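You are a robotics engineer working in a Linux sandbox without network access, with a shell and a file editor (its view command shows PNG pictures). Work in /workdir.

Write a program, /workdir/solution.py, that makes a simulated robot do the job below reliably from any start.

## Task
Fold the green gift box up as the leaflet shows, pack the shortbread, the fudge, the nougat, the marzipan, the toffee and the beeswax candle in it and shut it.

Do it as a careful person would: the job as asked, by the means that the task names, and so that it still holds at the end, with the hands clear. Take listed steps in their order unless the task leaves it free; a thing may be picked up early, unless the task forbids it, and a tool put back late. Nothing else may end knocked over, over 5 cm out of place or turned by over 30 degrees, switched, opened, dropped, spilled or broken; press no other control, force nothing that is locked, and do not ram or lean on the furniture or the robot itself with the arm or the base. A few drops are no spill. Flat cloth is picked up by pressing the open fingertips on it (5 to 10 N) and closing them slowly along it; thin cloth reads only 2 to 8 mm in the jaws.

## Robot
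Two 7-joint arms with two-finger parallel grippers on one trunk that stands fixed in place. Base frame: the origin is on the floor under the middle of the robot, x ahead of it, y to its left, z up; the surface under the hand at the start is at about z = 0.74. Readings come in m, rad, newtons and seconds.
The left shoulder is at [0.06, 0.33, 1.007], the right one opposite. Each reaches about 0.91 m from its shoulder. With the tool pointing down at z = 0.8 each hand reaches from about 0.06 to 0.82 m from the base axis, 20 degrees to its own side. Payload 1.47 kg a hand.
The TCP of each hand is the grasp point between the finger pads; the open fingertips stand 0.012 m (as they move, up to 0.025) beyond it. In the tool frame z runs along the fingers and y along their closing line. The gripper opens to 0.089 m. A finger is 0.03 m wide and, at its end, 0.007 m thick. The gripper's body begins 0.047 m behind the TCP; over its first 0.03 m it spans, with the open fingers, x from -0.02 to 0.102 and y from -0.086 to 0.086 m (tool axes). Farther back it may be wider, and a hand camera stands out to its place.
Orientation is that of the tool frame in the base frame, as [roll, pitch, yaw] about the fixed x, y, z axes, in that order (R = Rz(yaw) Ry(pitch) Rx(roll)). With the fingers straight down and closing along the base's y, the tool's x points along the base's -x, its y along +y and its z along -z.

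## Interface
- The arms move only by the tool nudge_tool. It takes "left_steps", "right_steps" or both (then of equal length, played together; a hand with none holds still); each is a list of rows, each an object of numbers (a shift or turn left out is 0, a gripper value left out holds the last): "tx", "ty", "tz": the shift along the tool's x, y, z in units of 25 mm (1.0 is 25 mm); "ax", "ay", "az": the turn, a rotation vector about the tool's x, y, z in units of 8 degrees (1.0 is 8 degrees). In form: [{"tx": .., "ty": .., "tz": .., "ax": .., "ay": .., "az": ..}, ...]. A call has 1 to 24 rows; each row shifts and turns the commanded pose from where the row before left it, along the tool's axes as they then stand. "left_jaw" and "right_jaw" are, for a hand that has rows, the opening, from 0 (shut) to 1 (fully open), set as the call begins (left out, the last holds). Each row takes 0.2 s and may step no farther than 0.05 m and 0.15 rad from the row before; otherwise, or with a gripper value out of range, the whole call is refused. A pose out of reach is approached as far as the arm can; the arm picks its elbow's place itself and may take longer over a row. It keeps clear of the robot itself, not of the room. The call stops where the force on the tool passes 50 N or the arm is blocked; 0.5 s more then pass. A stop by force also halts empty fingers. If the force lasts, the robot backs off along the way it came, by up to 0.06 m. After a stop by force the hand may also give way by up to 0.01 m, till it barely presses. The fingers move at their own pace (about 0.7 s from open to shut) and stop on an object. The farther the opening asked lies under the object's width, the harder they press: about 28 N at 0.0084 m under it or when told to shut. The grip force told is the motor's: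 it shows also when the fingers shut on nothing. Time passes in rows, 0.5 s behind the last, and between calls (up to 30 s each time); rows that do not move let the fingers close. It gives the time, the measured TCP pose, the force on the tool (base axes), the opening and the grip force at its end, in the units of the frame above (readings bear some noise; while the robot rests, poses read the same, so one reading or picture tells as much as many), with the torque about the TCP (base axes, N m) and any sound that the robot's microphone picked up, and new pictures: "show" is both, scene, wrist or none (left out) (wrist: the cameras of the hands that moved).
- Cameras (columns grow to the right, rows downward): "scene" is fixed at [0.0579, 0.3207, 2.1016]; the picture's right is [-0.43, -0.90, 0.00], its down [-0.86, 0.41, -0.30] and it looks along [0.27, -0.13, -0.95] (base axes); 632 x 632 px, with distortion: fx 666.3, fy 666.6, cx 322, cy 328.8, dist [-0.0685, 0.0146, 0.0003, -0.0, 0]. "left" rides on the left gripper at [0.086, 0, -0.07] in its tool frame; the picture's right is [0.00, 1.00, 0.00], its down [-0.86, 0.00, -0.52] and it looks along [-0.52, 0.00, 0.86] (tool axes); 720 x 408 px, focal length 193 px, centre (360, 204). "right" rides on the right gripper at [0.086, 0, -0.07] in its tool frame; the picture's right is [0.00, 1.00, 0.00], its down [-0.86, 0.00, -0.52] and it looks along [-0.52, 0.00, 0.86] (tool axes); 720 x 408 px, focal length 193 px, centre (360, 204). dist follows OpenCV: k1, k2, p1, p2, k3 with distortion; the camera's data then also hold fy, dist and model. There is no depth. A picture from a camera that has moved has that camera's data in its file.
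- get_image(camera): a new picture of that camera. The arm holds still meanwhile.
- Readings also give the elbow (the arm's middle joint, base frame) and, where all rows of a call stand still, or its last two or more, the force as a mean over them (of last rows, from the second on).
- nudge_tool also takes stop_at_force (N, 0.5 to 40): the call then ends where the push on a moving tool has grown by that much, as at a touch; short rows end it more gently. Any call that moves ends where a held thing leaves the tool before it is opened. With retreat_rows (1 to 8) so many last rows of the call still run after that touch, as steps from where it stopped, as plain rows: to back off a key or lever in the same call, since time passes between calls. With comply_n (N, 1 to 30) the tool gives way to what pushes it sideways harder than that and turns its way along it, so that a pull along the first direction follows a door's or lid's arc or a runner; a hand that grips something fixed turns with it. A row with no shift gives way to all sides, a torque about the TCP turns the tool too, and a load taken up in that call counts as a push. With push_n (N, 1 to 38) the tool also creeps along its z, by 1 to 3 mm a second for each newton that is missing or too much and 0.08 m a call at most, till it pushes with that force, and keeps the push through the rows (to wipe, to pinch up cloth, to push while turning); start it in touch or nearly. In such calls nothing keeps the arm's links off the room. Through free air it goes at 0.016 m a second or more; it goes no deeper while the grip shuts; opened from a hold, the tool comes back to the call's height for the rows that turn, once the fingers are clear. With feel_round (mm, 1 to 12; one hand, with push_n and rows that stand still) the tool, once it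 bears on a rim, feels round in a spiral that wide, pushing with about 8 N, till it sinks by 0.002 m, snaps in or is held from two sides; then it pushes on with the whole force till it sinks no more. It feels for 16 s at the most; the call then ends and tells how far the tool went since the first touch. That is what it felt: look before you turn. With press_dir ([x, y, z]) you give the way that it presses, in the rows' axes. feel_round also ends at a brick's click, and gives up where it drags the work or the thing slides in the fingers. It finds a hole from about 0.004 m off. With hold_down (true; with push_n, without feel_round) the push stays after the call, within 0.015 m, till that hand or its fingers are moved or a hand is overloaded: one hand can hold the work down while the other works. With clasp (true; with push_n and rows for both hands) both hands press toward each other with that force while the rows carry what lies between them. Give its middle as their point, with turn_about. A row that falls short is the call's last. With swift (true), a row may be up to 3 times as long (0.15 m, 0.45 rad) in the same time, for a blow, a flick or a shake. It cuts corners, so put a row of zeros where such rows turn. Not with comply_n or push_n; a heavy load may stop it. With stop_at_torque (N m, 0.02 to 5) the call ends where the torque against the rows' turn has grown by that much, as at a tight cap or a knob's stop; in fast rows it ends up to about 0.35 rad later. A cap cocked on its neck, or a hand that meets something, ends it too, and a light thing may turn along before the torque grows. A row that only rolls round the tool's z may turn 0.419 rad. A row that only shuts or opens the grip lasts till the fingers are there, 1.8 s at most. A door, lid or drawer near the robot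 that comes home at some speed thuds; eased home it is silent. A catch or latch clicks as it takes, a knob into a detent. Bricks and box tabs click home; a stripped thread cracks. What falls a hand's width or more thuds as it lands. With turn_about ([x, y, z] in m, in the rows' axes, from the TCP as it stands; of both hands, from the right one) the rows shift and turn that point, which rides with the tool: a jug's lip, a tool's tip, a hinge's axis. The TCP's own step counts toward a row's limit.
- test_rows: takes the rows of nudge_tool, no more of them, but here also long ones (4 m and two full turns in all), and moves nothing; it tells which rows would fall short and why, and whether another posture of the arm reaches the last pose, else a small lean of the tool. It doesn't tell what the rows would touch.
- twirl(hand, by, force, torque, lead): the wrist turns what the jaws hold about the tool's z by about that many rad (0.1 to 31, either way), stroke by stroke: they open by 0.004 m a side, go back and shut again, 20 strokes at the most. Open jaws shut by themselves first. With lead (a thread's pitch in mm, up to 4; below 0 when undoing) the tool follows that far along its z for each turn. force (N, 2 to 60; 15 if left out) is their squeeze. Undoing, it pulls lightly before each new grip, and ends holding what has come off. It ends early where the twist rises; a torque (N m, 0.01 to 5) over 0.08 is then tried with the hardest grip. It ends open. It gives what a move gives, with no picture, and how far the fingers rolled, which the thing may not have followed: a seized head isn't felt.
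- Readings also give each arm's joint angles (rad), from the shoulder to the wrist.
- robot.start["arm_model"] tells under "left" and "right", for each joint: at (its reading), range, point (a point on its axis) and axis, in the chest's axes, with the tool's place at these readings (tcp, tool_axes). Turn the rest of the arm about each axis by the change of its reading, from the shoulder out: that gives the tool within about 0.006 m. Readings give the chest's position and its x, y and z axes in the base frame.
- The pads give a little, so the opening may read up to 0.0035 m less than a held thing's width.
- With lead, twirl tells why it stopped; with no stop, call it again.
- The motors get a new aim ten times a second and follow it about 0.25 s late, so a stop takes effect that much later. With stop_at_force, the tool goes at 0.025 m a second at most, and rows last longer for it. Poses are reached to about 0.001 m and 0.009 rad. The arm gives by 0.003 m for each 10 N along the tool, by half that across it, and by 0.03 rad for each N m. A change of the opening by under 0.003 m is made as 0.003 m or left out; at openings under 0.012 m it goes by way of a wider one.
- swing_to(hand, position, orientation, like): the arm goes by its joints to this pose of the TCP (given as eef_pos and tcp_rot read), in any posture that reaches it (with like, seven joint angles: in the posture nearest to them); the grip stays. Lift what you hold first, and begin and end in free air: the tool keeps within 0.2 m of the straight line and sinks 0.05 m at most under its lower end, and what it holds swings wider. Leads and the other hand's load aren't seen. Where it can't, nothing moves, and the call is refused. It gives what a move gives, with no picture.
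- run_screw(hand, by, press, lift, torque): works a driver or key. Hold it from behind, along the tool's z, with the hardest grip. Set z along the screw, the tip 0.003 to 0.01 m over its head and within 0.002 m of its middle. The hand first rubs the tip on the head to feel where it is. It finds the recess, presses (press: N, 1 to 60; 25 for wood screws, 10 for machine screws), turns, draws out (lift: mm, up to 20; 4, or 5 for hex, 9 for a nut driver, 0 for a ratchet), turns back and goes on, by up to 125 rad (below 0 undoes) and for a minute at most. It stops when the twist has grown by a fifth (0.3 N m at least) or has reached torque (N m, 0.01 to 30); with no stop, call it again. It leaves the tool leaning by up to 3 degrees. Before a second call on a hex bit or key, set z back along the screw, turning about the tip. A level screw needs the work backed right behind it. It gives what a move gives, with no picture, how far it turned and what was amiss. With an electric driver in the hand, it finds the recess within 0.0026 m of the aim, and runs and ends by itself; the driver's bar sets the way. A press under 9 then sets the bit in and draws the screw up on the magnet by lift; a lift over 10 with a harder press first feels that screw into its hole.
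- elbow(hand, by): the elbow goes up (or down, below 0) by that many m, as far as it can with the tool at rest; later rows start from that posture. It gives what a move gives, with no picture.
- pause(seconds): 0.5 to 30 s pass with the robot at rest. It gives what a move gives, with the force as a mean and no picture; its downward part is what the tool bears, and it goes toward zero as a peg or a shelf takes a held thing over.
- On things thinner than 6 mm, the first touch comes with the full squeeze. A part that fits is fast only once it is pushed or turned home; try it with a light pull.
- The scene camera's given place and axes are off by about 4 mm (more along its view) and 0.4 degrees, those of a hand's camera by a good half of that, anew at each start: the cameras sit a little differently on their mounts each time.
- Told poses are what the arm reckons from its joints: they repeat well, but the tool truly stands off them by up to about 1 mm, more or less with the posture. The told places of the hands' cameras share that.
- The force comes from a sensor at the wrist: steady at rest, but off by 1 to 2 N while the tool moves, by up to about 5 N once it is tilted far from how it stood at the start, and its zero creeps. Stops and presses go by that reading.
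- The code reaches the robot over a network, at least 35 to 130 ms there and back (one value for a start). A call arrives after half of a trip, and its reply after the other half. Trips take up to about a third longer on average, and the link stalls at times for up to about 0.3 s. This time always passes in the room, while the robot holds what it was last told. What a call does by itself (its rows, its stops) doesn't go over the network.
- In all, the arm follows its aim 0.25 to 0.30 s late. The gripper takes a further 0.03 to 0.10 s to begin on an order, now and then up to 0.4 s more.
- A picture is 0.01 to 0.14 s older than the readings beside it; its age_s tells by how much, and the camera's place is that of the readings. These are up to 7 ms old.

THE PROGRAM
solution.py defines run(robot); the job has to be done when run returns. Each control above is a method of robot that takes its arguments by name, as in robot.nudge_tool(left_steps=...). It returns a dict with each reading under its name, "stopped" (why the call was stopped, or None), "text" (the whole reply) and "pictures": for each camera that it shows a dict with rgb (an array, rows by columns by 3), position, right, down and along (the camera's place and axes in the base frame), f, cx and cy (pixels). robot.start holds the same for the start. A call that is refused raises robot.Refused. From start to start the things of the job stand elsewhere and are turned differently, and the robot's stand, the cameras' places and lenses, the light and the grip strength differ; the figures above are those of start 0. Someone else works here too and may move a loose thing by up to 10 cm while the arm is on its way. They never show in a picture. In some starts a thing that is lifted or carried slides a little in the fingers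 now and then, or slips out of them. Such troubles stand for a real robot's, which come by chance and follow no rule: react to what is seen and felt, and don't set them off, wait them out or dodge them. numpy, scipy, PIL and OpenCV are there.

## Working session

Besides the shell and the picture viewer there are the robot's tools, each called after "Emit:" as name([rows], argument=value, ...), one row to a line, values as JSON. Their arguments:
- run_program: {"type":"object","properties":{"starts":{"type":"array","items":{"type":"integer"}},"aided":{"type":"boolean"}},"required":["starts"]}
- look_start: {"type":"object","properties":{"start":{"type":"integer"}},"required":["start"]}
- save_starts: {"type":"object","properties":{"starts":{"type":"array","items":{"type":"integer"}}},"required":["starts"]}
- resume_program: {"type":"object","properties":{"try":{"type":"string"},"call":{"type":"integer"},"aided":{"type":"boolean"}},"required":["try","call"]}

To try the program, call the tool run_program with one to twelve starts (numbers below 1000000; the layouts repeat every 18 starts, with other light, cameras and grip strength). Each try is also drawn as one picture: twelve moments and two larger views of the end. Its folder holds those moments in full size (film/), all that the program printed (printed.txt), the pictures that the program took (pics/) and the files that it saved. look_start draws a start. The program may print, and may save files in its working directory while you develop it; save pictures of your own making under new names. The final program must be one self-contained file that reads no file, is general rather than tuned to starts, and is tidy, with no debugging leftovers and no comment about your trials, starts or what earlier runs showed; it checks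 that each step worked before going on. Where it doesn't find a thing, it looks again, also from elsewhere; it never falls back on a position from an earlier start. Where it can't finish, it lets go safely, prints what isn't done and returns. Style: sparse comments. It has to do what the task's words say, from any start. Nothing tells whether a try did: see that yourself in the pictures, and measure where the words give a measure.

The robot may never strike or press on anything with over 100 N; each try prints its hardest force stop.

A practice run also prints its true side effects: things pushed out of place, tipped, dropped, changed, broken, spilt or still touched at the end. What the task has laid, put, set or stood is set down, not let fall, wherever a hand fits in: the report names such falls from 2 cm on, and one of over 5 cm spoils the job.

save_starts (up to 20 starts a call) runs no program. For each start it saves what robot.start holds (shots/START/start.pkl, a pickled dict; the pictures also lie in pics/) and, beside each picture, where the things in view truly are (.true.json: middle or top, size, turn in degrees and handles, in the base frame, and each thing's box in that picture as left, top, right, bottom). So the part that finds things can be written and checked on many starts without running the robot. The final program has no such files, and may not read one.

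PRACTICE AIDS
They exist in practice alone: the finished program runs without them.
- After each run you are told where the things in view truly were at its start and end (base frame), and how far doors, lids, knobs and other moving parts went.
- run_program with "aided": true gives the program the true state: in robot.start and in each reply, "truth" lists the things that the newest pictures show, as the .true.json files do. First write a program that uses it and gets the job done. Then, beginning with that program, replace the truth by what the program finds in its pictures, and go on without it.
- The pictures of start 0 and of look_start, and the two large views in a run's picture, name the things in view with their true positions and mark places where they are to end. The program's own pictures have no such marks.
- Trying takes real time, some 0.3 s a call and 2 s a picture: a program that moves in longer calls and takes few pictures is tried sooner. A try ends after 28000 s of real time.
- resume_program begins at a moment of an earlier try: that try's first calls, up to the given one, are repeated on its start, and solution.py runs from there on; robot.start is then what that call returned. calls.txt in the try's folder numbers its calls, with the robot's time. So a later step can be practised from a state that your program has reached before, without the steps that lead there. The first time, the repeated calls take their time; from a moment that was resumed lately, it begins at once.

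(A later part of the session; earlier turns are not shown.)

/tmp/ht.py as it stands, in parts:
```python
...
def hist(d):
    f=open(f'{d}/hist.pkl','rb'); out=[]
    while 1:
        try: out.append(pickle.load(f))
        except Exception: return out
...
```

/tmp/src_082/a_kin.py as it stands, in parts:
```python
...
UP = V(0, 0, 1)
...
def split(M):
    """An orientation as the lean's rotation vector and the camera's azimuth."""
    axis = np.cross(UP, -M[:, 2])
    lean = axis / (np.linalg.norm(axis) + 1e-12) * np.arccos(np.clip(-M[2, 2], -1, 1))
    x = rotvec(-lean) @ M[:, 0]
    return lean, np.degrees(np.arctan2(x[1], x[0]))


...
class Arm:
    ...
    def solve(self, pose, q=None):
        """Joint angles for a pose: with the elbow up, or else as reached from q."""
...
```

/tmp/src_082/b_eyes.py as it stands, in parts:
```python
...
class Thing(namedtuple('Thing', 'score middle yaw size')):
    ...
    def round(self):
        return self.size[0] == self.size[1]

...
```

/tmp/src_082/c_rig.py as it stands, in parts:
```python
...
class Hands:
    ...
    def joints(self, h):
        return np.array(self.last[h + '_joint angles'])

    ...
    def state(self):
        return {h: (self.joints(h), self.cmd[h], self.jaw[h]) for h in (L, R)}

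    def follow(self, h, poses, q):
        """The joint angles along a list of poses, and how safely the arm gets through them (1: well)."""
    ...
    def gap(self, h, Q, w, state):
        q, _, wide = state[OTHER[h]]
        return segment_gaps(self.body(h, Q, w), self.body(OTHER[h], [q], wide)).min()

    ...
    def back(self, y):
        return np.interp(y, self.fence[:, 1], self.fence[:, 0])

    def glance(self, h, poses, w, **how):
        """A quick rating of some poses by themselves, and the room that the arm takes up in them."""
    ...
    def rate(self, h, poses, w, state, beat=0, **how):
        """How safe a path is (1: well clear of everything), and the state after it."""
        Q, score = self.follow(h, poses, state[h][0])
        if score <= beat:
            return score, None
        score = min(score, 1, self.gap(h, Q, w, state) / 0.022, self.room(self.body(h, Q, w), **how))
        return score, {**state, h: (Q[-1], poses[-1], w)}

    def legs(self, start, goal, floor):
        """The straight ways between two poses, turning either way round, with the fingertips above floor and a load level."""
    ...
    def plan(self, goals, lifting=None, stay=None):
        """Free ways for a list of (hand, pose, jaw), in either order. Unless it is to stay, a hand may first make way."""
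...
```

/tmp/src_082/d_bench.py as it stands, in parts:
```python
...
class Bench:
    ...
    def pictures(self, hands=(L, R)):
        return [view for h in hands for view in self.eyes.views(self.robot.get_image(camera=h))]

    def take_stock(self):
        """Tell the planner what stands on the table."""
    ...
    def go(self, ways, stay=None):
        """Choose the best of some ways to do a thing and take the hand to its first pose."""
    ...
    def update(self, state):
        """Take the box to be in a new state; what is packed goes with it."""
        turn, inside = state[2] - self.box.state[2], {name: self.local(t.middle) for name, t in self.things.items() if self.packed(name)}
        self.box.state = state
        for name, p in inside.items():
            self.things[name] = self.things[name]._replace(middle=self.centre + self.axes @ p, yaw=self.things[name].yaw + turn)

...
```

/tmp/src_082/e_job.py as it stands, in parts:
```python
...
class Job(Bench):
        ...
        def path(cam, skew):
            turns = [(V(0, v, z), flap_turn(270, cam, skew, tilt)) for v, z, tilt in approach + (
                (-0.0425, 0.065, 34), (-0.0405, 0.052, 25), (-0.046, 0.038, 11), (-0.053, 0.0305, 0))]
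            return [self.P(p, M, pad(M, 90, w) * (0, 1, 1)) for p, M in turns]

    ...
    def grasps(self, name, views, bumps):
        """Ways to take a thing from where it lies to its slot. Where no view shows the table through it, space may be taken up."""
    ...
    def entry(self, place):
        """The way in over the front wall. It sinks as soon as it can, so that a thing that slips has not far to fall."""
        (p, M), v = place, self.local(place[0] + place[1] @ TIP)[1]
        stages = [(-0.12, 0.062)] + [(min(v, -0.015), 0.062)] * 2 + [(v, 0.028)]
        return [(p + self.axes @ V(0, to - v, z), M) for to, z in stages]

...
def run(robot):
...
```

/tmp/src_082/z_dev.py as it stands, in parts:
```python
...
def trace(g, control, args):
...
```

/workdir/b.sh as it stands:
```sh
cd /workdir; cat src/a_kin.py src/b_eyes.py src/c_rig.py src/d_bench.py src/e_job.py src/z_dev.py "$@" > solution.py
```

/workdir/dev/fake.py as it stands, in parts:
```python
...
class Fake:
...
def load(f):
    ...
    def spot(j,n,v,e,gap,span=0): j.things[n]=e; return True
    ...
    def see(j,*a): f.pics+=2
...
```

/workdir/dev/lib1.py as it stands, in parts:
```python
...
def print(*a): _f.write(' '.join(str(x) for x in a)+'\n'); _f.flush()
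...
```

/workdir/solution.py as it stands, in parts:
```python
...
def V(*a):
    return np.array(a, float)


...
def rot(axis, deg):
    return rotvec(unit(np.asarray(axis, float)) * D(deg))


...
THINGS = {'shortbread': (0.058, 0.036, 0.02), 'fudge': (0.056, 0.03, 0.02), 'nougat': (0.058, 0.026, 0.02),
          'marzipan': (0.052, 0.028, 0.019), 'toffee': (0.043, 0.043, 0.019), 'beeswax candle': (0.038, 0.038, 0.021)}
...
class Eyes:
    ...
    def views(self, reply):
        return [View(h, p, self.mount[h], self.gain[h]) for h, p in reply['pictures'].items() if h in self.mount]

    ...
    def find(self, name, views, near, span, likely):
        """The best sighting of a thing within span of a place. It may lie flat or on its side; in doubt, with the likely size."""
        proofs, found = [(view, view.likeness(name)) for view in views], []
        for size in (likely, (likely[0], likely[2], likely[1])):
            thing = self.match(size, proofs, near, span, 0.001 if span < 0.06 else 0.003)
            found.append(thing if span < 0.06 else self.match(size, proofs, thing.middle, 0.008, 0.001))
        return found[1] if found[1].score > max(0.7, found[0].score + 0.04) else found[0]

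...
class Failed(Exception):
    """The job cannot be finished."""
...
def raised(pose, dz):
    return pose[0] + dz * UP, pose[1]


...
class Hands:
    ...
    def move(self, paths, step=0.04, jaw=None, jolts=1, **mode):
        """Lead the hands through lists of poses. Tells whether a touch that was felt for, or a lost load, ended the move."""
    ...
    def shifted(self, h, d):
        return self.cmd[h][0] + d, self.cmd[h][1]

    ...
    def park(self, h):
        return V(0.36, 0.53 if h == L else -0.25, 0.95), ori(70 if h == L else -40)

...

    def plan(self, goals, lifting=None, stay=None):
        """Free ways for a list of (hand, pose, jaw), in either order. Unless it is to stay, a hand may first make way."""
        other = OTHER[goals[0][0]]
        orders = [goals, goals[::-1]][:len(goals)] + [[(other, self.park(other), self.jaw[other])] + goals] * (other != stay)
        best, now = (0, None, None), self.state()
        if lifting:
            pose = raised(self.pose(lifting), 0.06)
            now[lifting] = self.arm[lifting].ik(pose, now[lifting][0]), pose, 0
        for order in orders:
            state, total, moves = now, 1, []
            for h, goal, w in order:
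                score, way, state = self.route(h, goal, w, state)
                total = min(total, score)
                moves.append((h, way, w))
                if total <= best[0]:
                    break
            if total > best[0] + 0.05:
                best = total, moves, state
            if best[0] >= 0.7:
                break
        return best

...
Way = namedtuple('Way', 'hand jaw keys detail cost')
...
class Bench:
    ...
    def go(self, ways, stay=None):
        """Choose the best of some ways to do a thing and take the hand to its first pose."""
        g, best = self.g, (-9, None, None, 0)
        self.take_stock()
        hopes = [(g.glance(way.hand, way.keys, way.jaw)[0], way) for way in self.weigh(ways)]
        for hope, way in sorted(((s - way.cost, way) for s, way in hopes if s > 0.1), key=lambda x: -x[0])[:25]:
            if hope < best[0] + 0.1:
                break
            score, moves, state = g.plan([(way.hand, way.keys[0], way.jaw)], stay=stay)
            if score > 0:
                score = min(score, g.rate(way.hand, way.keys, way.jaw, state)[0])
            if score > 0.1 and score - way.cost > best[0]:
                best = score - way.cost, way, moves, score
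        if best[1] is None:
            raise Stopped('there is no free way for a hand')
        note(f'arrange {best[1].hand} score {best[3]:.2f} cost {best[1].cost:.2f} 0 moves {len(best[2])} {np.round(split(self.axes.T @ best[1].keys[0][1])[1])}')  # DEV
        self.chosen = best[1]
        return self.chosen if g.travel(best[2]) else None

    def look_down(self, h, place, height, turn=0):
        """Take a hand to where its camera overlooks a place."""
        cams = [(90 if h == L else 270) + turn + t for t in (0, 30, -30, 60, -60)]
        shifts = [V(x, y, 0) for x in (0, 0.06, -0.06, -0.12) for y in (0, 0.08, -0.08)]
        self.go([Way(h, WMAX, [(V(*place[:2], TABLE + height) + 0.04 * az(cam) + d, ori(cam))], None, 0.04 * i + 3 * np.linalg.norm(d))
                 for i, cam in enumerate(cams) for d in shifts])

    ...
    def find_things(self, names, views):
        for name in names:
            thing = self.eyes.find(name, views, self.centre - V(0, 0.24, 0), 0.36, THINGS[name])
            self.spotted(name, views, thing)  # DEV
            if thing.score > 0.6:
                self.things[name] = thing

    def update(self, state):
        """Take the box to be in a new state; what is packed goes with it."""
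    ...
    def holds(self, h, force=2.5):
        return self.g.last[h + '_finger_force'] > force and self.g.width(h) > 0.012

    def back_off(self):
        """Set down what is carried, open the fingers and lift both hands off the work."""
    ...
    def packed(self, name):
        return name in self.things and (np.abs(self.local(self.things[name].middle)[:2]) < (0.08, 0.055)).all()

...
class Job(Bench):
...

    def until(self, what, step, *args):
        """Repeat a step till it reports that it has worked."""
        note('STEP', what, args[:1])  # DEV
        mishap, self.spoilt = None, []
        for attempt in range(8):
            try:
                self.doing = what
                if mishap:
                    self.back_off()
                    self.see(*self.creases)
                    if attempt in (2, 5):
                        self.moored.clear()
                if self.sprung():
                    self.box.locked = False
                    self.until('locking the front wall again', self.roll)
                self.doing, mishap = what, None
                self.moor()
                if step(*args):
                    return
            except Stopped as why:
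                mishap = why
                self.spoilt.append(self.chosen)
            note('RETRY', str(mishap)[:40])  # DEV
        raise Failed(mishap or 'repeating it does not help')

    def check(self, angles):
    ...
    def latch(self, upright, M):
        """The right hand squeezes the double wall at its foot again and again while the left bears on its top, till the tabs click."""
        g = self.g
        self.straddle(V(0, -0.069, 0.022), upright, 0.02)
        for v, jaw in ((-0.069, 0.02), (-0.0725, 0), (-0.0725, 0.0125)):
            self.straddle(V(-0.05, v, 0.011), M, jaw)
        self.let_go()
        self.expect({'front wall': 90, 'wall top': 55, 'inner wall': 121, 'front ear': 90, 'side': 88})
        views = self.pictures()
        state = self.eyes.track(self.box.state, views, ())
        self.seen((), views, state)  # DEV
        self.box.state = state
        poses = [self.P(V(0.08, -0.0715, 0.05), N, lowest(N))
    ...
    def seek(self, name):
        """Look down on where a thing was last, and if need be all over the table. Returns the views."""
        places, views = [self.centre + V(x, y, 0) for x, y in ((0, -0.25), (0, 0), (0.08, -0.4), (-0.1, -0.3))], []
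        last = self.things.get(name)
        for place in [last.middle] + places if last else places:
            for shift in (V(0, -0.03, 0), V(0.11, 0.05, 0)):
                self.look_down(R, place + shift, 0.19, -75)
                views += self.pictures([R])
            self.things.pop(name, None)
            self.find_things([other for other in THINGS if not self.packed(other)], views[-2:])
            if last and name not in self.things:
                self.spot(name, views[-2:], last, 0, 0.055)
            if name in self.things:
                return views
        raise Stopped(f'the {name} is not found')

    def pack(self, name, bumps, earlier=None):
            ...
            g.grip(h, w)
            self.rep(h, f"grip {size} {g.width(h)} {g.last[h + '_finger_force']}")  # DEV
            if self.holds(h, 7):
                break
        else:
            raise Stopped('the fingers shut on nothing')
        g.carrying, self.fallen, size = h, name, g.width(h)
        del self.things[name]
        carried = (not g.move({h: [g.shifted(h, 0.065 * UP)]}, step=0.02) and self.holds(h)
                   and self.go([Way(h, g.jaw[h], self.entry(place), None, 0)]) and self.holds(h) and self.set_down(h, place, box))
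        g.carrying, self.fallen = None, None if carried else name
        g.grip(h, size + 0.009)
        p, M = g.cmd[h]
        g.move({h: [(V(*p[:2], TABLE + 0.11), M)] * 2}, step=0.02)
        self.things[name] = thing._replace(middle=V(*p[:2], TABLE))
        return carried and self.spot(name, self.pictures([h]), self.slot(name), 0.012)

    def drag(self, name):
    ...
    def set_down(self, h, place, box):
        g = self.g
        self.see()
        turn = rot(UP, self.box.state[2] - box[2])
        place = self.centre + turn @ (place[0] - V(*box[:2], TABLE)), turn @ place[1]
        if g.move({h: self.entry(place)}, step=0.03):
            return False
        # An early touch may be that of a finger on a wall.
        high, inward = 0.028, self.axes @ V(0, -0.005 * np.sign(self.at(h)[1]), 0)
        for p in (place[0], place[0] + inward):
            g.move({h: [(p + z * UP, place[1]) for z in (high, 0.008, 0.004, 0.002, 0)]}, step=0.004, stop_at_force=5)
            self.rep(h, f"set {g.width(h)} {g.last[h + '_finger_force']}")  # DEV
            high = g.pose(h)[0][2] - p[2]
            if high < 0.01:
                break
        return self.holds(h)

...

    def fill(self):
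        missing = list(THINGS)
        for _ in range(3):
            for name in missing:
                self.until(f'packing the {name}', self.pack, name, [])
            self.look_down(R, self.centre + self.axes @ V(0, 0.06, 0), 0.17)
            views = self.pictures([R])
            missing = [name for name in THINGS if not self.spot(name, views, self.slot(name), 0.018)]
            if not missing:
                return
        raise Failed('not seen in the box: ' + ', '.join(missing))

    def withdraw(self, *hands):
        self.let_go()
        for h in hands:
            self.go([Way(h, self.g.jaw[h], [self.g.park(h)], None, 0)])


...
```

View /workdir/pics/m.png

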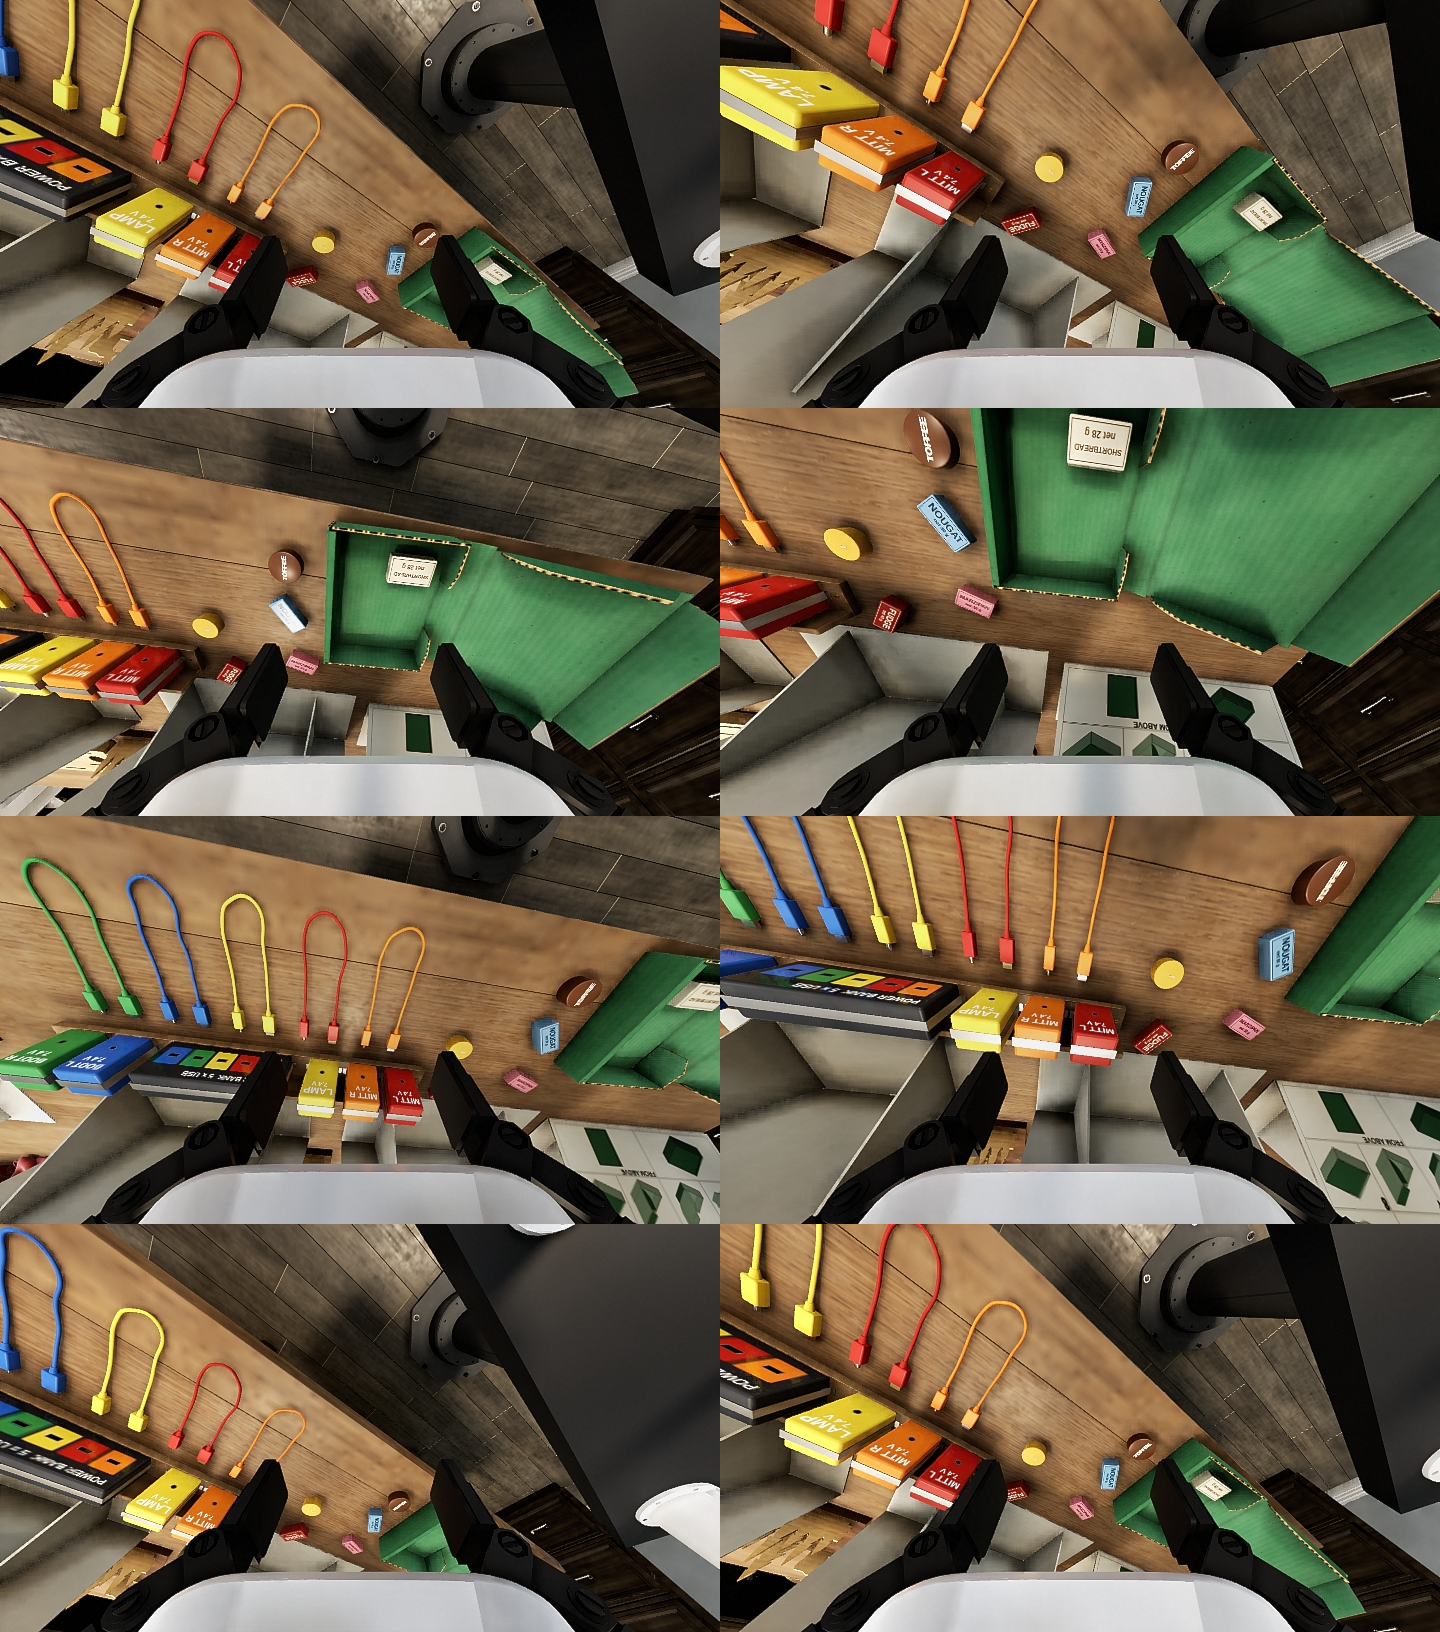

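```bash
cd /workdir && sed -n '/STEP packing the fudge/,/STEP packing the nougat/p' runs/081_start228/log.txt | grep -v 'spot2 \(nougat\|marzipan\|toffee\|candle\)' | cut -c1-130; cat dev/why3.py; cat dev/fake.py; grep -l "no free way" runs/0[5-8]*/log.txt
```

```text
STEP packing the fudge ('fudge',)
arrange right score 1.00 cost 0.04 0 moves 1 -140.0
arrange right score 1.00 cost 0.22 0 moves 1 -140.0
#332 spot2 fudge 0.79 local [ 146.1 -186.6    0. ] 154.0
arrange right score 1.00 cost 1.17 0 moves 1 -31.0
#334 spot1 fudge 0.78 local [ 147.  -187.7    0. ] 156.0
#336 spot1 fudge 0.76 local [ 147.  -187.7    0. ] 154.0
#338 grip 0.03 0.0291 10.7 t=542.1 r p=[ 145.2 -188.2    8.2] F=[0.2 0.1 0.2]  
RETRY there is no free way for a hand
   stopped: stopped in row 7 (right hand): the force on the tool changed by as much as was asked; the commanded pose now lies on t
#344 see ('back wall',) t=552.4 agree=[255.  18.] d=[-0.4  0.4  0.1] base=-0 fw=86 wt=88 iw=92 bw=40 tuck=51 ns=90 nfe=90 nbe=90 n
arrange right score 1.00 cost 0.04 0 moves 1 -140.0
arrange right score 1.00 cost 0.04 0 moves 1 -140.0
#348 spot2 fudge 0.75 local [ 145.6 -187.9    0. ] 152.0
arrange right score 1.00 cost 1.97 0 moves 1 -33.0
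#350 spot1 fudge 0.79 local [ 146.4 -190.     0. ] 154.0
#352 spot1 fudge 0.76 local [ 145.4 -189.9    0. ] 154.0
#354 grip 0.03 0.0291 10.4 t=571.8 r p=[ 137.1 -185.9    8.6] F=[ 0.3 -0.   0.2]  
RETRY there is no free way for a hand
   stopped: stopped in row 7 (right hand): the force on the tool changed by as much as was asked; the commanded pose now lies on t
#360 see ('back wall',) t=581.9 agree=[288.  19.] d=[-0.1 -0.2 -0. ] base=-0 fw=86 wt=88 iw=92 bw=40 tuck=50 ns=90 nfe=90 nbe=90 n
berth [0.473 0.053 5.145] [0.    0.015 0.   ]
arrange right score 1.00 cost 0.04 0 moves 1 -140.0
arrange right score 1.00 cost 0.04 0 moves 1 -140.0
#364 spot2 fudge 0.72 local [ 144.7 -188.7    0. ] 152.0
arrange right score 1.00 cost 2.17 0 moves 1 -33.0
#366 spot1 fudge 0.83 local [ 145.6 -189.8    0. ] 154.0
#368 spot1 fudge 0.81 local [ 144.6 -189.7    0. ] 154.0
#370 grip 0.03 0.0291 9.8 t=602.0 r p=[ 144.9 -189.9    6. ] F=[0.1 0.2 0. ]  
arrange right score 1.00 cost 0.00 0 moves 1 -90.0
#374 see () t=606.2 agree=[229.  33.] d=[ 0.3 -0.4 -0.1] base=-1 fw=86 wt=88 iw=92 bw=39 tuck=51 ns=90 nfe=90 nbe=90 nwg=101 fs=90
#376 set 0.0291 9.2 t=611.2 r p=[ 2.3 32.8 10.8] F=[ 0.3 -0.2  0. ]  
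#379 spot1 fudge 0.81 local [ 1.1 34.1  3. ] 96.0
STEP packing the nougat ('nougat',)
exec(open('/workdir/dev/why2.py').read().split('old=B.pair')[0])
old=B.pair
def pair(j,ways,stances):
    if not f.step().endswith('fae6'): return old(j,ways,stances)
    g=j.g; j.take_stock(); print(j.box.state[:3],g.back(j.box.state[1]),g.back(j.box.state[1]-.1))
    for to in (-55,-70,-80):
      for lean in (15,22,30):
        out=[]
        for cam in range(0,360,30):
            M=G['ori'](cam,lean,to); keys=[j.ear_pose(1,-1,M,a) for a in (-58,-20,20,60,110,163)]; keys=[G['raised'](keys[0],.06)]+keys
            s=g.glance('right',keys,0)[0]; out.append((s,cam,lim(g,'right',keys,0)[0]))
        print(to,lean,' '.join(f'{s:.2f} {c} {l}' for s,c,l in sorted(out)[::-1][:2]))
    sys.exit()
B.pair=pair
G['run'](f)
import sys,os,re; sys.path.insert(0,'/workdir/dev')
import numpy as np, kin3 as K, vis
from scipy.spatial.transform import Rotation as Rot
class Fake:
    dry=True
    class Refused(Exception): pass
    def __init__(s,i):
        st=vis.start(i); s.arm={h:K.Arm(st,h) for h in('left','right')}
        s.q={h:np.array(st[h+'_joint angles']) for h in s.arm}; s.w={h:0.0888 for h in s.arm}
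        s.cmd={h:(np.array(st[h+'_eef_pos']),Rot.from_euler('xyz',st[h+'_tcp_rot']).as_matrix()) for h in s.arm}
        s.T=vis.truth(i); s.start=st; s.t=0; s.push={}; s.gap=1; s.bad=[]; s.n=0; s.pics=0; s.trail=[]
    def reply(s):
        o=dict(clock=round(s.t,1),stopped=None,text='clock click',pictures={}); s.n+=1; s.trail.append(np.r_[s.q['right'],s.cmd['right'][0]])
        for h in s.arm:
            p,M=s.cmd[h]; w=s.w[h]
            o.update({h+'_eef_pos':p,h+'_tcp_rot':Rot.from_matrix(M).as_euler('xyz'),h+'_joint angles':s.q[h],h+'_gripper_width':w,h+'_ft_force':np.zeros(3)+s.push.get(h,0),h+'_torque':np.zeros(3),h+'_finger_force':20})
        return o
    def nudge_tool(s,**a):
        H=[h for h in s.arm if h+'_steps' in a]; n=len(a[H[0]+'_steps']); assert 1<=n<=24
        for h in H:
            if h+'_jaw' in a: s.w[h]=a[h+'_jaw']*0.0888
        s.push={H[0]:-s.cmd[H[0]][1]@np.array(a['press_dir'])*a['push_n']} if 'press_dir' in a else {}
        for k in range(n):
            for h in H:
                r=a[h+'_steps'][k]; p,M=s.cmd[h]; t=np.array([r[x] for x in('tx','ty','tz')])*0.025; v=np.radians([8*r[x] for x in('ax','ay','az')])
                assert np.linalg.norm(t)<=0.0501 and (np.linalg.norm(v)<=0.1501 or np.linalg.norm(v[:2])<1e-6 and abs(v[2])<0.419)
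                s.cmd[h]=(p+M@t,M@K.rotvec(v)); q=s.arm[h].ik(s.cmd[h],s.q[h])
                if q is None or s.arm[h].slack(q)<-0.02: s.bad.append(s.step()+':'+h[0]+'reach'); open('log.txt2','a').write(f'{s.n} {k} {q} {s.cmd[h][0]}\n')
                if q is not None: s.q[h]=q
            g=K.segment_gaps(*[s.arm[h].capsules(s.q[h],s.w[h]) for h in s.arm]).min(); s.gap=min(s.gap,g)
            if g<0.004: s.bad.append(s.step()+':gap')
        s.t+=0.2*n+0.7; return s.reply()
    def step(s):
        m=re.findall(r'STEP (.*?) \(',open('log.txt').read()); return ''.join(w[0] for w in m[-1].split())+str(len(m)) if m else 'survey'
    def swing_to(s,hand,position,orientation,like):
        s.cmd[hand]=(np.array(position),Rot.from_euler('xyz',orientation).as_matrix()); s.q[hand]=np.array(like); s.t+=5; return s.reply()
    def pause(s,seconds): s.t+=seconds; return s.reply()
    def get_image(s,camera): s.pics+=1; return dict(pictures={camera:s.start['pictures'][camera]})
def load(f):
    G={}; exec(compile(open('/workdir/solution.py').read(),'/workdir/solution.py','exec'),G)
    B=G['Bench']
    def hold(j,h,spot,M,force):
        j.g.move({h:[j.stance(spot,M)[1]]}); j.held=h,spot,M; f.t+=3
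    def ft(j,names,views):
        for n in names: j.things[n]=G['Thing'](1,np.r_[f.T[n]['centre'][:2],.74],f.T[n]['yaw']*(f.T[n]['size'][0]>.05),G['THINGS'][n])
    def spot(j,n,v,e,gap,span=0): j.things[n]=e; return True
    G['View'].clear=lambda v,P:np.ones(P.shape[:2],bool)
    def see(j,*a): f.pics+=2
    G["Eyes"].track=lambda e,s,*a:s
    B.hold=hold; B.find_things=ft; B.see=see; G['Job'].spot=spot; G['Eyes'].fits=lambda *a:True
    return G
def one(i):
    d=f'/tmp/dry/{i}'; os.makedirs(d,exist_ok=True); os.chdir(d)
    f=Fake(i); G=load(f); import time; t=time.process_time()
    G['print']=lambda *a:None; G['run'](f)
    log=open('log.txt').read(); out=''
    for l in log.split('\n'):
        if l.startswith('STEP'): out+='|'
        m=re.match(r'arrange (\w+) score (\S+) cost (\S+) \S+ moves (\d)',l)
        if m: out+=m[1][0].upper()+('' if float(m[2])>=.7 else m[2][1:])+('' if float(m[3])<.15 else '/'+m[3].lstrip('0'))
        if l.startswith('berth'): v=[float(x) for x in re.findall(r'-?\d+\.\d*',l)]; out+=f'({v[0]+v[3]:.2f},{v[1]+v[4]:.2f},{v[2]+v[5]:.0f})'.replace('0.','.')
        if l.startswith('FAILED'): out+=' '+l
    return f"{i} t={f.t:.0f} n={f.n}+{f.pics} cpu={time.process_time()-t:.0f} gap={f.gap:.3f} {out} {sorted(set(f.bad))}"
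if __name__=='__main__':
    from multiprocessing import Pool
    with Pool(2) as p:
        for r in p.imap(one,[int(x) for x in sys.argv[1:]] or range(18)): print(r,flush=True)
runs/081_start228/log.txt
```

```bash
cd /workdir && cat > dev/at.py <<'E'
"""at(run, call): an offline Job at that moment, on a kinematic fake robot"""
import sys,os,pickle; sys.path.insert(0,'/workdir/dev')
import numpy as np, fake, lib
def at(run,n,vision=False):
    os.makedirs('/tmp/dry/at',exist_ok=True); os.chdir('/tmp/dry/at')
    H=lib.hist(run); f=fake.Fake(int(run.split('start')[1])%18); G=fake.load(f)
    o=[r for r in H if r[0]=='call' and r[1]<=n][-1][4]; job=[r for r in H if r[0]=='job' and r[1]<=n][-1]
    f.start=dict(f.start,**o)
    for h in f.arm:
        f.q[h]=np.array(o[h+'_joint angles']); f.w[h]=o[h+'_gripper_width']; f.cmd[h]=(np.array(o[h+'_eef_pos']),fake.Rot.from_euler('xyz',o[h+'_tcp_rot']).as_matrix())
    j=G['Job'](f); g=j.g; things=dict(job[2])
    for r in H:
        if r[0]=='spot' and job[1]<r[1]<=n and r[9][0]>.42: things[r[2]]=r[9]
    j.things={k:G['Thing'](*t) for k,t in things.items()}
    (g.fence,g.slopes),j.box.state=job[4],job[8]; j.box.locked=j.box['front wall']>80; j.creases=['back wall']
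    j.moored={k:j.box.state[:3].copy() for k in G['MOORINGS']}
    return j,G,f
E
cat > /tmp/o.py <<'E'
import sys; sys.path.insert(0,'/workdir/dev')
from at import *
j,G,f=at('081_start228',339); g=j.g; globals().update({k:G[k] for k in ('V','ori','split','raised','R','L','TIP','UP')})
slot=j.slot('fudge'); t=j.things.pop('fudge'); g.carrying=R; j.take_stock()
print(t, g.cmd[R][0], np.degrees(split(g.cmd[R][1])[0]), split(g.cmd[R][1])[1], g.joints(R))
print('back',[round(g.back(y),3) for y in np.arange(-.3,.1,.04)])
print('here',g.rate(R,[g.cmd[R]],g.jaw[R],g.state())[0])
la,ca=split(g.cmd[R][1]); end=slot.yaw+180
M=G['rot'](UP,end-ca)@g.cmd[R][1]; place=(slot.middle+0.02*UP,M); keys=j.entry(place)
print('glance',g.glance(R,keys,g.jaw[R])[0], 'plan',g.plan([(R,keys[0],g.jaw[R])])[0])
for way in g.legs(g.cmd[R],keys[0],0.072):
    print([round(g.rate(R,[p],g.jaw[R],g.state(),fingers=True)[0],2) for p in way])
E
python /tmp/o.py
```

```text
Thing(score=0.7591361999511719, middle=array([ 0.637, -0.122,  0.74 ]), yaw=np.float64(154.0), size=(0.056, 0.03, 0.02)) [ 0.627 -0.119  0.837] [ -8.821 -17.818   0.   ] -26.08557275964538 [ 0.504  0.476 -0.096  1.871 -0.396  0.609  1.185]
back [np.float64(0.751), np.float64(0.735), np.float64(0.735), np.float64(0.727), np.float64(0.723), np.float64(0.719), np.float64(0.715), np.float64(0.711), np.float64(0.707), np.float64(0.703)]
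here 1
glance 1 plan 1
[1, 1, 1, 1, 1, 1, 1, 1, 1]
[1, 1, 1, 1, 1, 1, 1, 1, 1, 1, 1, 1, 1, 1, 1, 1, 1, 1, 1, 1, 1, 1, 1, np.float64(-4.78), np.float64(-4.0), np.float64(-3.21), np.float64(-2.43), np.float64(-1.65), np.float64(-0.88), np.float64(-0.11), np.float64(0.66), 1, 1, 1, 1, 1, 1, 1, 1]
```

```bash
cd /workdir && cat >> /tmp/o.py <<'E'
print('other end')
end=slot.yaw
M=G['rot'](UP,end-ca)@g.cmd[R][1]; place=(slot.middle+0.02*UP,M); keys=j.entry(place)
print('glance',g.glance(R,keys,g.jaw[R])[0],[g.glance(R,[k],g.jaw[R])[0] for k in keys], 'plan',g.plan([(R,keys[0],g.jaw[R])])[0])
for way in g.legs(g.cmd[R],keys[0],0.072):
    print([round(float(g.rate(R,way[:i+1],g.jaw[R],g.state(),fingers=True)[0]),2) for i,p in enumerate(way)])
print(g.joints(L), g.cmd[L][0])
for end in (slot.yaw,slot.yaw+180):
    M=G['rot'](UP,end-ca)@g.cmd[R][1]; place=(slot.middle+0.02*UP,M); keys=j.entry(place)
    s,m,st=g.plan([(R,keys[0],g.jaw[R])]); print(end,s,st and g.rate(R,keys,g.jaw[R],st)[0], st and st[R][0])
    try: j.go([G['Way'](R,g.jaw[R],keys,None,0)]); print('ok')
    except Exception as e: print(repr(e))
E
python /tmp/o.py | tail -12
```

```text
glance 1 plan 1
[1, 1, 1, 1, 1, 1, 1, 1, 1]
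[1, 1, 1, 1, 1, 1, 1, 1, 1, 1, 1, 1, 1, 1, 1, 1, 1, 1, 1, 1, 1, 1, 1, np.float64(-4.78), np.float64(-4.0), np.float64(-3.21), np.float64(-2.43), np.float64(-1.65), np.float64(-0.88), np.float64(-0.11), np.float64(0.66), 1, 1, 1, 1, 1, 1, 1, 1]
other end
glance 1 [1, 1, 1, 1] plan 1
[1.0, 1.0, 1.0, 1.0, 1.0, 1.0, 1.0, 1.0, 1.0, 1.0, 1.0, 1.0, 1.0, 1.0, 1.0, 1.0, 1.0]
[1.0, 1.0, 1.0, 1.0, 1.0, 1.0, 1.0, 1.0, 1.0, 1.0, 1.0, 1.0, 1.0, 1.0, 1.0, 1.0, 0.47, -0.42, -1.3, -2.16, -3.02, -3.87, -4.72, -5.57, -6.42, -7.28, -8.17, -9.08, -10.03, -11.02, -12.08]
[-0.485 -0.188  0.702  2.161  0.127  1.127  1.728] [0.475 0.221 0.979]
95.05108717747284 1 1 [-0.464  0.392  0.918  2.248  0.042  0.537 -1.296]
ok
275.0510871774728 0.7296204223907373 0.7296204223907373 [ 0.05   0.197  0.46   2.428 -0.204  0.196  0.048]
ok
```

```bash
cd /workdir && cat > /tmp/o.py <<'E'
import sys; sys.path.insert(0,'/workdir/dev')
from at import *
for n0,n in ((332,339),(348,355)):
    j,G,f=at('081_start228',n0); globals().update({k:G[k] for k in ('V','ori','split','raised','R','L','TIP','UP')})
    j.take_stock(); ways=j.grasps('fudge',j.pictures([R]),[])
    j,G,f=at('081_start228',n); g=j.g
    t=j.things.pop('fudge'); g.carrying=R; j.take_stock()
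    print(n,g.joints(R),g.cmd[L][0])
    for w in ways:
        if np.trace(w.keys[0][1].T@g.cmd[R][1])>2.99:
            keys=j.entry(w.detail[1]); print('cost',round(w.cost,2),'end',round(split(keys[0][1])[1]),np.linalg.norm(w.keys[0][0]-g.cmd[R][0]).round(3),'glance',g.glance(R,keys,g.jaw[R])[0], g.arm[R].solve(keys[0],g.joints(R)))
            s,m,st=g.plan([(R,keys[0],g.jaw[R])]); print('   plan',s,len(m or []),st and g.rate(R,keys,g.jaw[R],st)[0], st and st[R][0], st and g.gap(R,g.follow(R,keys,st[R][0])[0],0.03,st))
E
python /tmp/o.py | tail -40
```

```text
339 [ 0.504  0.476 -0.096  1.871 -0.396  0.609  1.185] [0.475 0.221 0.979]
cost 0.28 end -85 0.002 glance 1 [ 0.704  0.418 -0.024  1.872 -0.317  1.073  2.347]
   plan 1 1 -1.701140735121841 [ 0.854  0.424 -0.191  1.876 -0.243  1.057  2.296] -0.0374250961726805
cost 0.4 end 95 0.002 glance 1 [ 0.119  0.233  0.33   2.224  0.444  0.621 -1.576]
   plan 1 1 1 [-0.487  0.365  0.943  2.242  0.071  0.567 -1.31 ] 0.08483272762607995
355 [ 0.405  0.457  0.026  1.894 -0.496  0.625  1.264] [0.463 0.253 0.985]
cost 0.27 end -85 0.009 glance 1 [ 0.577  0.421  0.12   1.869 -0.38   1.09   2.389]
   plan 1 1 -0.7915867749606957 [ 0.722  0.418 -0.043  1.873 -0.309  1.071  2.341] -0.017414909049135306
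cost 0.4 end 95 0.009 glance 1 [-0.013  0.246  0.465  2.228  0.389  0.609 -1.539]
   plan 1 1 1 [-0.611  0.443  1.068  2.241 -0.098  0.569 -1.19 ] 0.11090448659700557
```

```bash
cd /workdir && cat > /tmp/e.py <<'E'
import sys; sys.path.insert(0,'dev'); from ed import Ed
with Ed('c_rig') as e:
    e.r('''    def plan(self, goals, lifting=None, stay=None):
        """Free ways for a list of (hand, pose, jaw), in either order. Unless it is to stay, a hand may first make way."""''',
'''    def plan(self, goals, lifting=None, stay=None, onward=lambda state: 1):
        """Free ways for a list of (hand, pose, jaw), in either order; onward rates the work that follows.
        Unless it is to stay, a hand may first make way."""''')
    e.r('''                if total <= best[0]:
                    break
            if total''','''                if total <= best[0]:
                    break
            else:
                total = min(total, onward(state))
            if total''')
with Ed('d_bench') as e:
    e.r('''            score, moves, state = g.plan([(way.hand, way.keys[0], way.jaw)], stay=stay)
            if score > 0:
                score = min(score, g.rate(way.hand, way.keys, way.jaw, state)[0])
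''','''            score, moves, _ = g.plan([(way.hand, way.keys[0], way.jaw)], stay=stay or g.carrying,
                                     onward=lambda state: g.rate(way.hand, way.keys, way.jaw, state)[0])
''')
    e.r('''    def look_down(self''','''    def bring(self, h, poses):
        return self.go([Way(h, self.g.jaw[h], poses, None, 0)])

    def look_down(self''')
    e.r('''        for name in names:
            thing = self.eyes.find(name, views, self.centre - V(0, 0.24, 0), 0.36, THINGS[name])
''','''        """Take note of the things that show plainly. Returns the best sighting of each, however faint."""
        sightings = {name: self.eyes.find(name, views, self.centre - V(0, 0.24, 0), 0.36, THINGS[name]) for name in names}
        for name, thing in sightings.items():
''')
    e.r('''            if thing.score > 0.6:
                self.things[name] = thing
''','''            if thing.score > 0.6:
                self.things[name] = thing
        return sightings
''')
with Ed('e_job') as e:
    e.r('''    def until(self, what, step, *args):
        """Repeat a step till it reports that it has worked."""''','''    def until(self, what, step, *args, can_wait=False):
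        """Repeat a step till it reports that it has worked."""''')
    e.r('''        raise Failed(mishap or 'repeating it does not help')
''','''        if not can_wait:
            raise Failed(mishap or 'repeating it does not help')
        self.back_off()
''')
    e.r('''and if need be all over the table. Returns''','''and if need be all over the table and on each faint sighting. Returns''')
    e.r('''        last = self.things.get(name)
        for place in [last.middle] + places if last else places:
''','''        lead = self.things.get(name)
        while lead or places:
            place = lead.middle if lead else places.pop(0)
''')
    e.r('''            self.find_things([other for other in THINGS if not self.packed(other)], views[-2:])
            if last and name not in self.things:
                self.spot(name, views[-2:], last, 0, 0.055)
            if name in self.things:
                return views
''','''            faint = self.find_things([other for other in THINGS if not self.packed(other)], views[-2:])[name]
            if lead and name not in self.things:
                self.spot(name, views[-2:], lead, 0, 0.055)
            if name in self.things:
                return views
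            lead = faint if faint.score > 0.42 and not lead else None
''')
    e.r('''        carried = (not g.move({h: [g.shifted(h, 0.065 * UP)]}, step=0.02) and self.holds(h)
                   and self.go([Way(h, g.jaw[h], self.entry(place), None, 0)]) and self.holds(h) and self.set_down(h, place, box))
''','''        try:
            carried = (not g.move({h: [g.shifted(h, 0.065 * UP)]}, step=0.02) and self.holds(h)
                       and self.bring(h, self.entry(place)) and self.holds(h) and self.set_down(h, place, box))
        except Stopped:
            self.things[name] = thing
            self.bring(h, [raised(pose, 0.065)])
            self.chosen = way
            raise
''')
    e.r('''        g = self.g
        self.see()
        turn = rot(UP, self.box''','''        g, moved = self.g, self.see()
        turn = rot(UP, self.box''')
    e.r('''        if g.move({h: self.entry(place)}, step=0.03):''','''        if (moved and not self.bring(h, self.entry(place))) or g.move({h: self.entry(place)}, step=0.03):''')
    e.r('''    def fill(self):
''','''    def fill(self):
        """A thing that cannot be taken may come free once its neighbours are packed."""
''')
    e.r('''self.pack, name, [])''','''self.pack, name, [], can_wait=len(missing) > 1)''')
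    e.r('''            self.go([Way(h, self.g.jaw[h], [self.g.park(h)], None, 0)])''','''            self.bring(h, [self.g.park(h)])''')
E
python /tmp/e.py && export OMP_NUM_THREADS=1 && cp /tmp/src_082/*.py /tmp/ 2>/dev/null; (cat /tmp/src_082/[a-z]_*.py > solution.py; python dev/fake.py > /tmp/dry_old.txt); sh b.sh; python dev/fake.py > /tmp/dry_new.txt; diff <(sed 's/cpu=[0-9]* //' /tmp/dry_old.txt) <(sed 's/cpu=[0-9]* //' /tmp/dry_new.txt); paste <(grep -o '^[0-9]* t=.* cpu=[0-9]*' /tmp/dry_old.txt) <(grep -o 'cpu=[0-9]* gap=[^ ]*' /tmp/dry_new.txt); grep -c FAILED /tmp/dry_new.txt
```

```text
1,18d0
< 0 t=743 n=307+147 gap=0.020 LRLR|L|R|R|(.44,.28,7)RL|L|R/.15|R|L|R|R|RL|(.45,.19,7)RLR|R|L|L/.40|L|LR|RR/.18R/.19R|RRRR|RRR/.35R|RRRR|RRRR|RRRRR|LLR []
< 1 t=688 n=298+145 gap=0.017 LRLR|L|R|R|(.45,.17,4)RL|L|R|R|R|R|R|RL|(.46,.06,4)RLR|R|L|R|L|LR|RRR/.15R|RRRR|RRRR|RRRR|RRRR|RR/.22RRR|LLR []
< 2 t=756 n=305+141 gap=0.017 LRLR|L|R|R|(.36,.22,9)L|L|R|R|R|R|R|RL|(.41,.13,9)RLR|R|L|R/.40|L|LR|RRRR|RRRR|RRRR|RRRR|RRRR|RRRRR|LLR []
< 3 t=721 n=303+145 gap=0.008 LRLR|L|R|R|(.40,.16,6)RL|L|R|R|R|R|R|RL|(.43,.08,6)RLR|R|L|R/.20|L|LR|RRRR|RRRR|RRRR|RRRR|RRRR|RRRRR|LLR []
< 4 t=741 n=307+145 gap=0.015 LRLR|L|R|R|(.37,.22,2)RL|L|R|R|R.54|R/.20|R|RL|(.40,.11,6)RLR|R|L|R/.40|L|LR|RRRR|RRR/.26R|RRRR|RRRR|RRRR|RRRRR|LLR []
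< 5 t=677 n=296+147 gap=0.016 LR/.22LR/.16|L|R|R|(.54,.22,9)RL|L|L|R|L|R|R|RL|(.55,.12,5)LLR|R|L|R/.22|L|LR|RRRR|RRR/.19R|RR/.34R/.32R|RRR/.25R|RRRR|RR/.47R/.34RR|LLR []
< 6 t=735 n=307+147 gap=0.019 LRLR|L|R|R|(.47,.24,5)RL|L|L|R|L|R|R|RL|(.46,.13,5)RLR|R|L|R|L|LR|RRR/.16R|RRRR|RRRR|RRRR|RRRR|RRRRR|LLR []
< 7 t=753 n=311+145 gap=0.016 LRLR|L|R|R|(.37,.15,2)RL|L|R|R|R|R|R|RL|(.41,.06,6)LLR|R|L/.20|R/.22|L|LR|RRR/.15R|RRRR|RRRR|RRRR|RR/.18R/.35R|RRRRR|LLR []
< 8 t=695 n=297+143 gap=0.016 LRLR|L|R|R|(.45,.11,7)LL|L|L|R|R|R|R|RL|(.45,.04,7)RLR|R|L|R|L|LR|RRRR|RRRR|RR/.22RR|RRRR|RRRR|RRRRR|LLR []
< 9 t=702 n=300+147 gap=0.016 LRLR|L|R|R|(.54,.20,6)RL|L|L|R|L|R|R|RL|(.49,.13,6)LLR|R|L|R/.22|L|LR|RRRR|RRRR|RRRR|RR/.22RR|RRRR|RR/.38R/.17RR|LLR []
< 10 t=727 n=305+145 gap=0.012 LRLR|L|R|R|(.37,.16,4)RL|L|R|R|R|R/.20|R|RL|(.40,.07,8)LLR|R|L/.20|R/.22|L|LR|RRRR|RRRR|RRR/.15R|RRRR|RR/.22RR|RRR.35/.23RR|LLR []
< 11 t=682 n=297+147 gap=0.020 LR/.22LR/.16|L|R|R|(.53,.21,10)RL|L|L|R|L|R|R|RL|(.53,.12,10)RLR|R|L|R/.20|L|LR|RRRR|RRRR|RRRR|RRRR|RR/.22RR|RR/.18RRR|LLR []
< 12 t=689 n=295+143 gap=0.016 LRLR|L|R|R|(.49,.16,4)RL|L|L|R|R|R|R|RL|(.49,.06,4)LLR|R|L|R|L|LR|RRRR|RR/.22R/.20R|RRR/.16R|RR/.18RR|RRRR|RRRRR|LLR []
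< 13 t=722 n=305+147 gap=0.017 LRLR|L|R|R|(.45,.22,9)LL|L|R|R|L|R|R|RL|(.45,.11,9)RLR|R|L|R/.20|L|LR|RRRR|RRRR|RRR/.22R|RRRR|RRRR|RR/.22RRR|LLR []
< 14 t=696 n=299+145 gap=0.016 LRLR|L|R|R|(.46,.21,5)RL|L|R|R|R|R|R|RL|(.48,.10,5)LLR|R|L|R|L|LR|RRR/.42R|RRRR|RRRR|RRRR|RRRR|RR/.18R/.15RR|LLR []
< 15 t=718 n=299+143 gap=0.006 LRLR|L|R|R|(.45,.12,0)RL|L|L|R|R|R|R|RL|(.45,.03,4)RLR|R|L|R|L|LR|RRR/.17R|RRRR|RRR/.15R|RRRR|RRRR|RR/.22R/.22RR|LLR []
< 16 t=719 n=304+147 gap=0.021 LRLR|L|R|R|(.52,.22,4)RL|L|L|R|L|R|R|RL|(.52,.12,8)LLR|R|L|R|L|LR|RRRR|RR/.22R/.17R|RRRR|RRRR|RR/.18R/.19R|RRRRR|LLR []
< 17 t=729 n=301+145 gap=0.016 LRLR|L|R|R|(.40,.21,2)L|L|R|R|R.60|R|R|RL|(.41,.11,2)RLR|R|L|R/.40|L|LR|RRRRR/.49R|RRRR|RR/.18RR|RRR/.46R|RRR/.26R|RRR/.30RR|LLR []
0 t=743 n=307+147 cpu=25	
1 t=688 n=298+145 cpu=23	
2 t=756 n=305+141 cpu=30	
3 t=721 n=303+145 cpu=38	
4 t=741 n=307+145 cpu=37	
5 t=677 n=296+147 cpu=29	
6 t=735 n=307+147 cpu=24	
7 t=753 n=311+145 cpu=27	
8 t=695 n=297+143 cpu=25	
9 t=702 n=300+147 cpu=28	
10 t=727 n=305+145 cpu=29	
11 t=682 n=297+147 cpu=23	
12 t=689 n=295+143 cpu=26	
13 t=722 n=305+147 cpu=25	
14 t=696 n=299+145 cpu=25	
15 t=718 n=299+143 cpu=29	
16 t=719 n=304+147 cpu=25	
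17 t=729 n=301+145 cpu=107	
0multiprocessing.pool.RemoteTraceback: 
"""
Traceback (most recent call last):
  File "/workdir/dev/fake.py", line 55, in one
    G['print']=lambda *a:None; G['run'](f)
                               ~~~~~~~~^^^
  File "/workdir/solution.py", line 1684, in run
    job.fill()
    ~~~~~~~~^^
  File "/workdir/solution.py", line 1665, in fill
    self.until(f'packing the {name}', self.pack, name, [], can_wait=len(missing) > 1)
    ~~~~~~~~~~^^^^^^^^^^^^^^^^^^^^^^^^^^^^^^^^^^^^^^^^^^^^^^^^^^^^^^^^^^^^^^^^^^^^^^^
  File "/workdir/solution.py", line 1163, in until
    if step(*args):
       ~~~~^^^^^^^
  File "/workdir/solution.py", line 1515, in pack
    views = earlier or self.seek(name)
                       ~~~~~~~~~^^^^^^
  File "/workdir/solution.py", line 1505, in seek
    faint = self.find_things([other for other in THINGS if not self.packed(other)], views[-2:])[name]
            ~~~~~~~~~~~~~~~~~~~~~~~~~~~~~~~~~~~~~~~~~~~~~~~~~~~~~~~~~~~~~~~~~~~~~~~~~~~~~~~~~~~^^^^^^
TypeError: 'NoneType' object is not subscriptable
"""

The above exception was the direct cause of the following exception:

Traceback (most recent call last):
  File "/workdir/dev/fake.py", line 67, in <module>
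    for r in p.imap(one,[int(x) for x in sys.argv[1:]] or range(18)): print(r,flush=True)
             ~~~~~~^^^^^^^^^^^^^^^^^^^^^^^^^^^^^^^^^^^^^^^^^^^^^^^^^
TypeError: 'NoneType' object is not subscriptable
```

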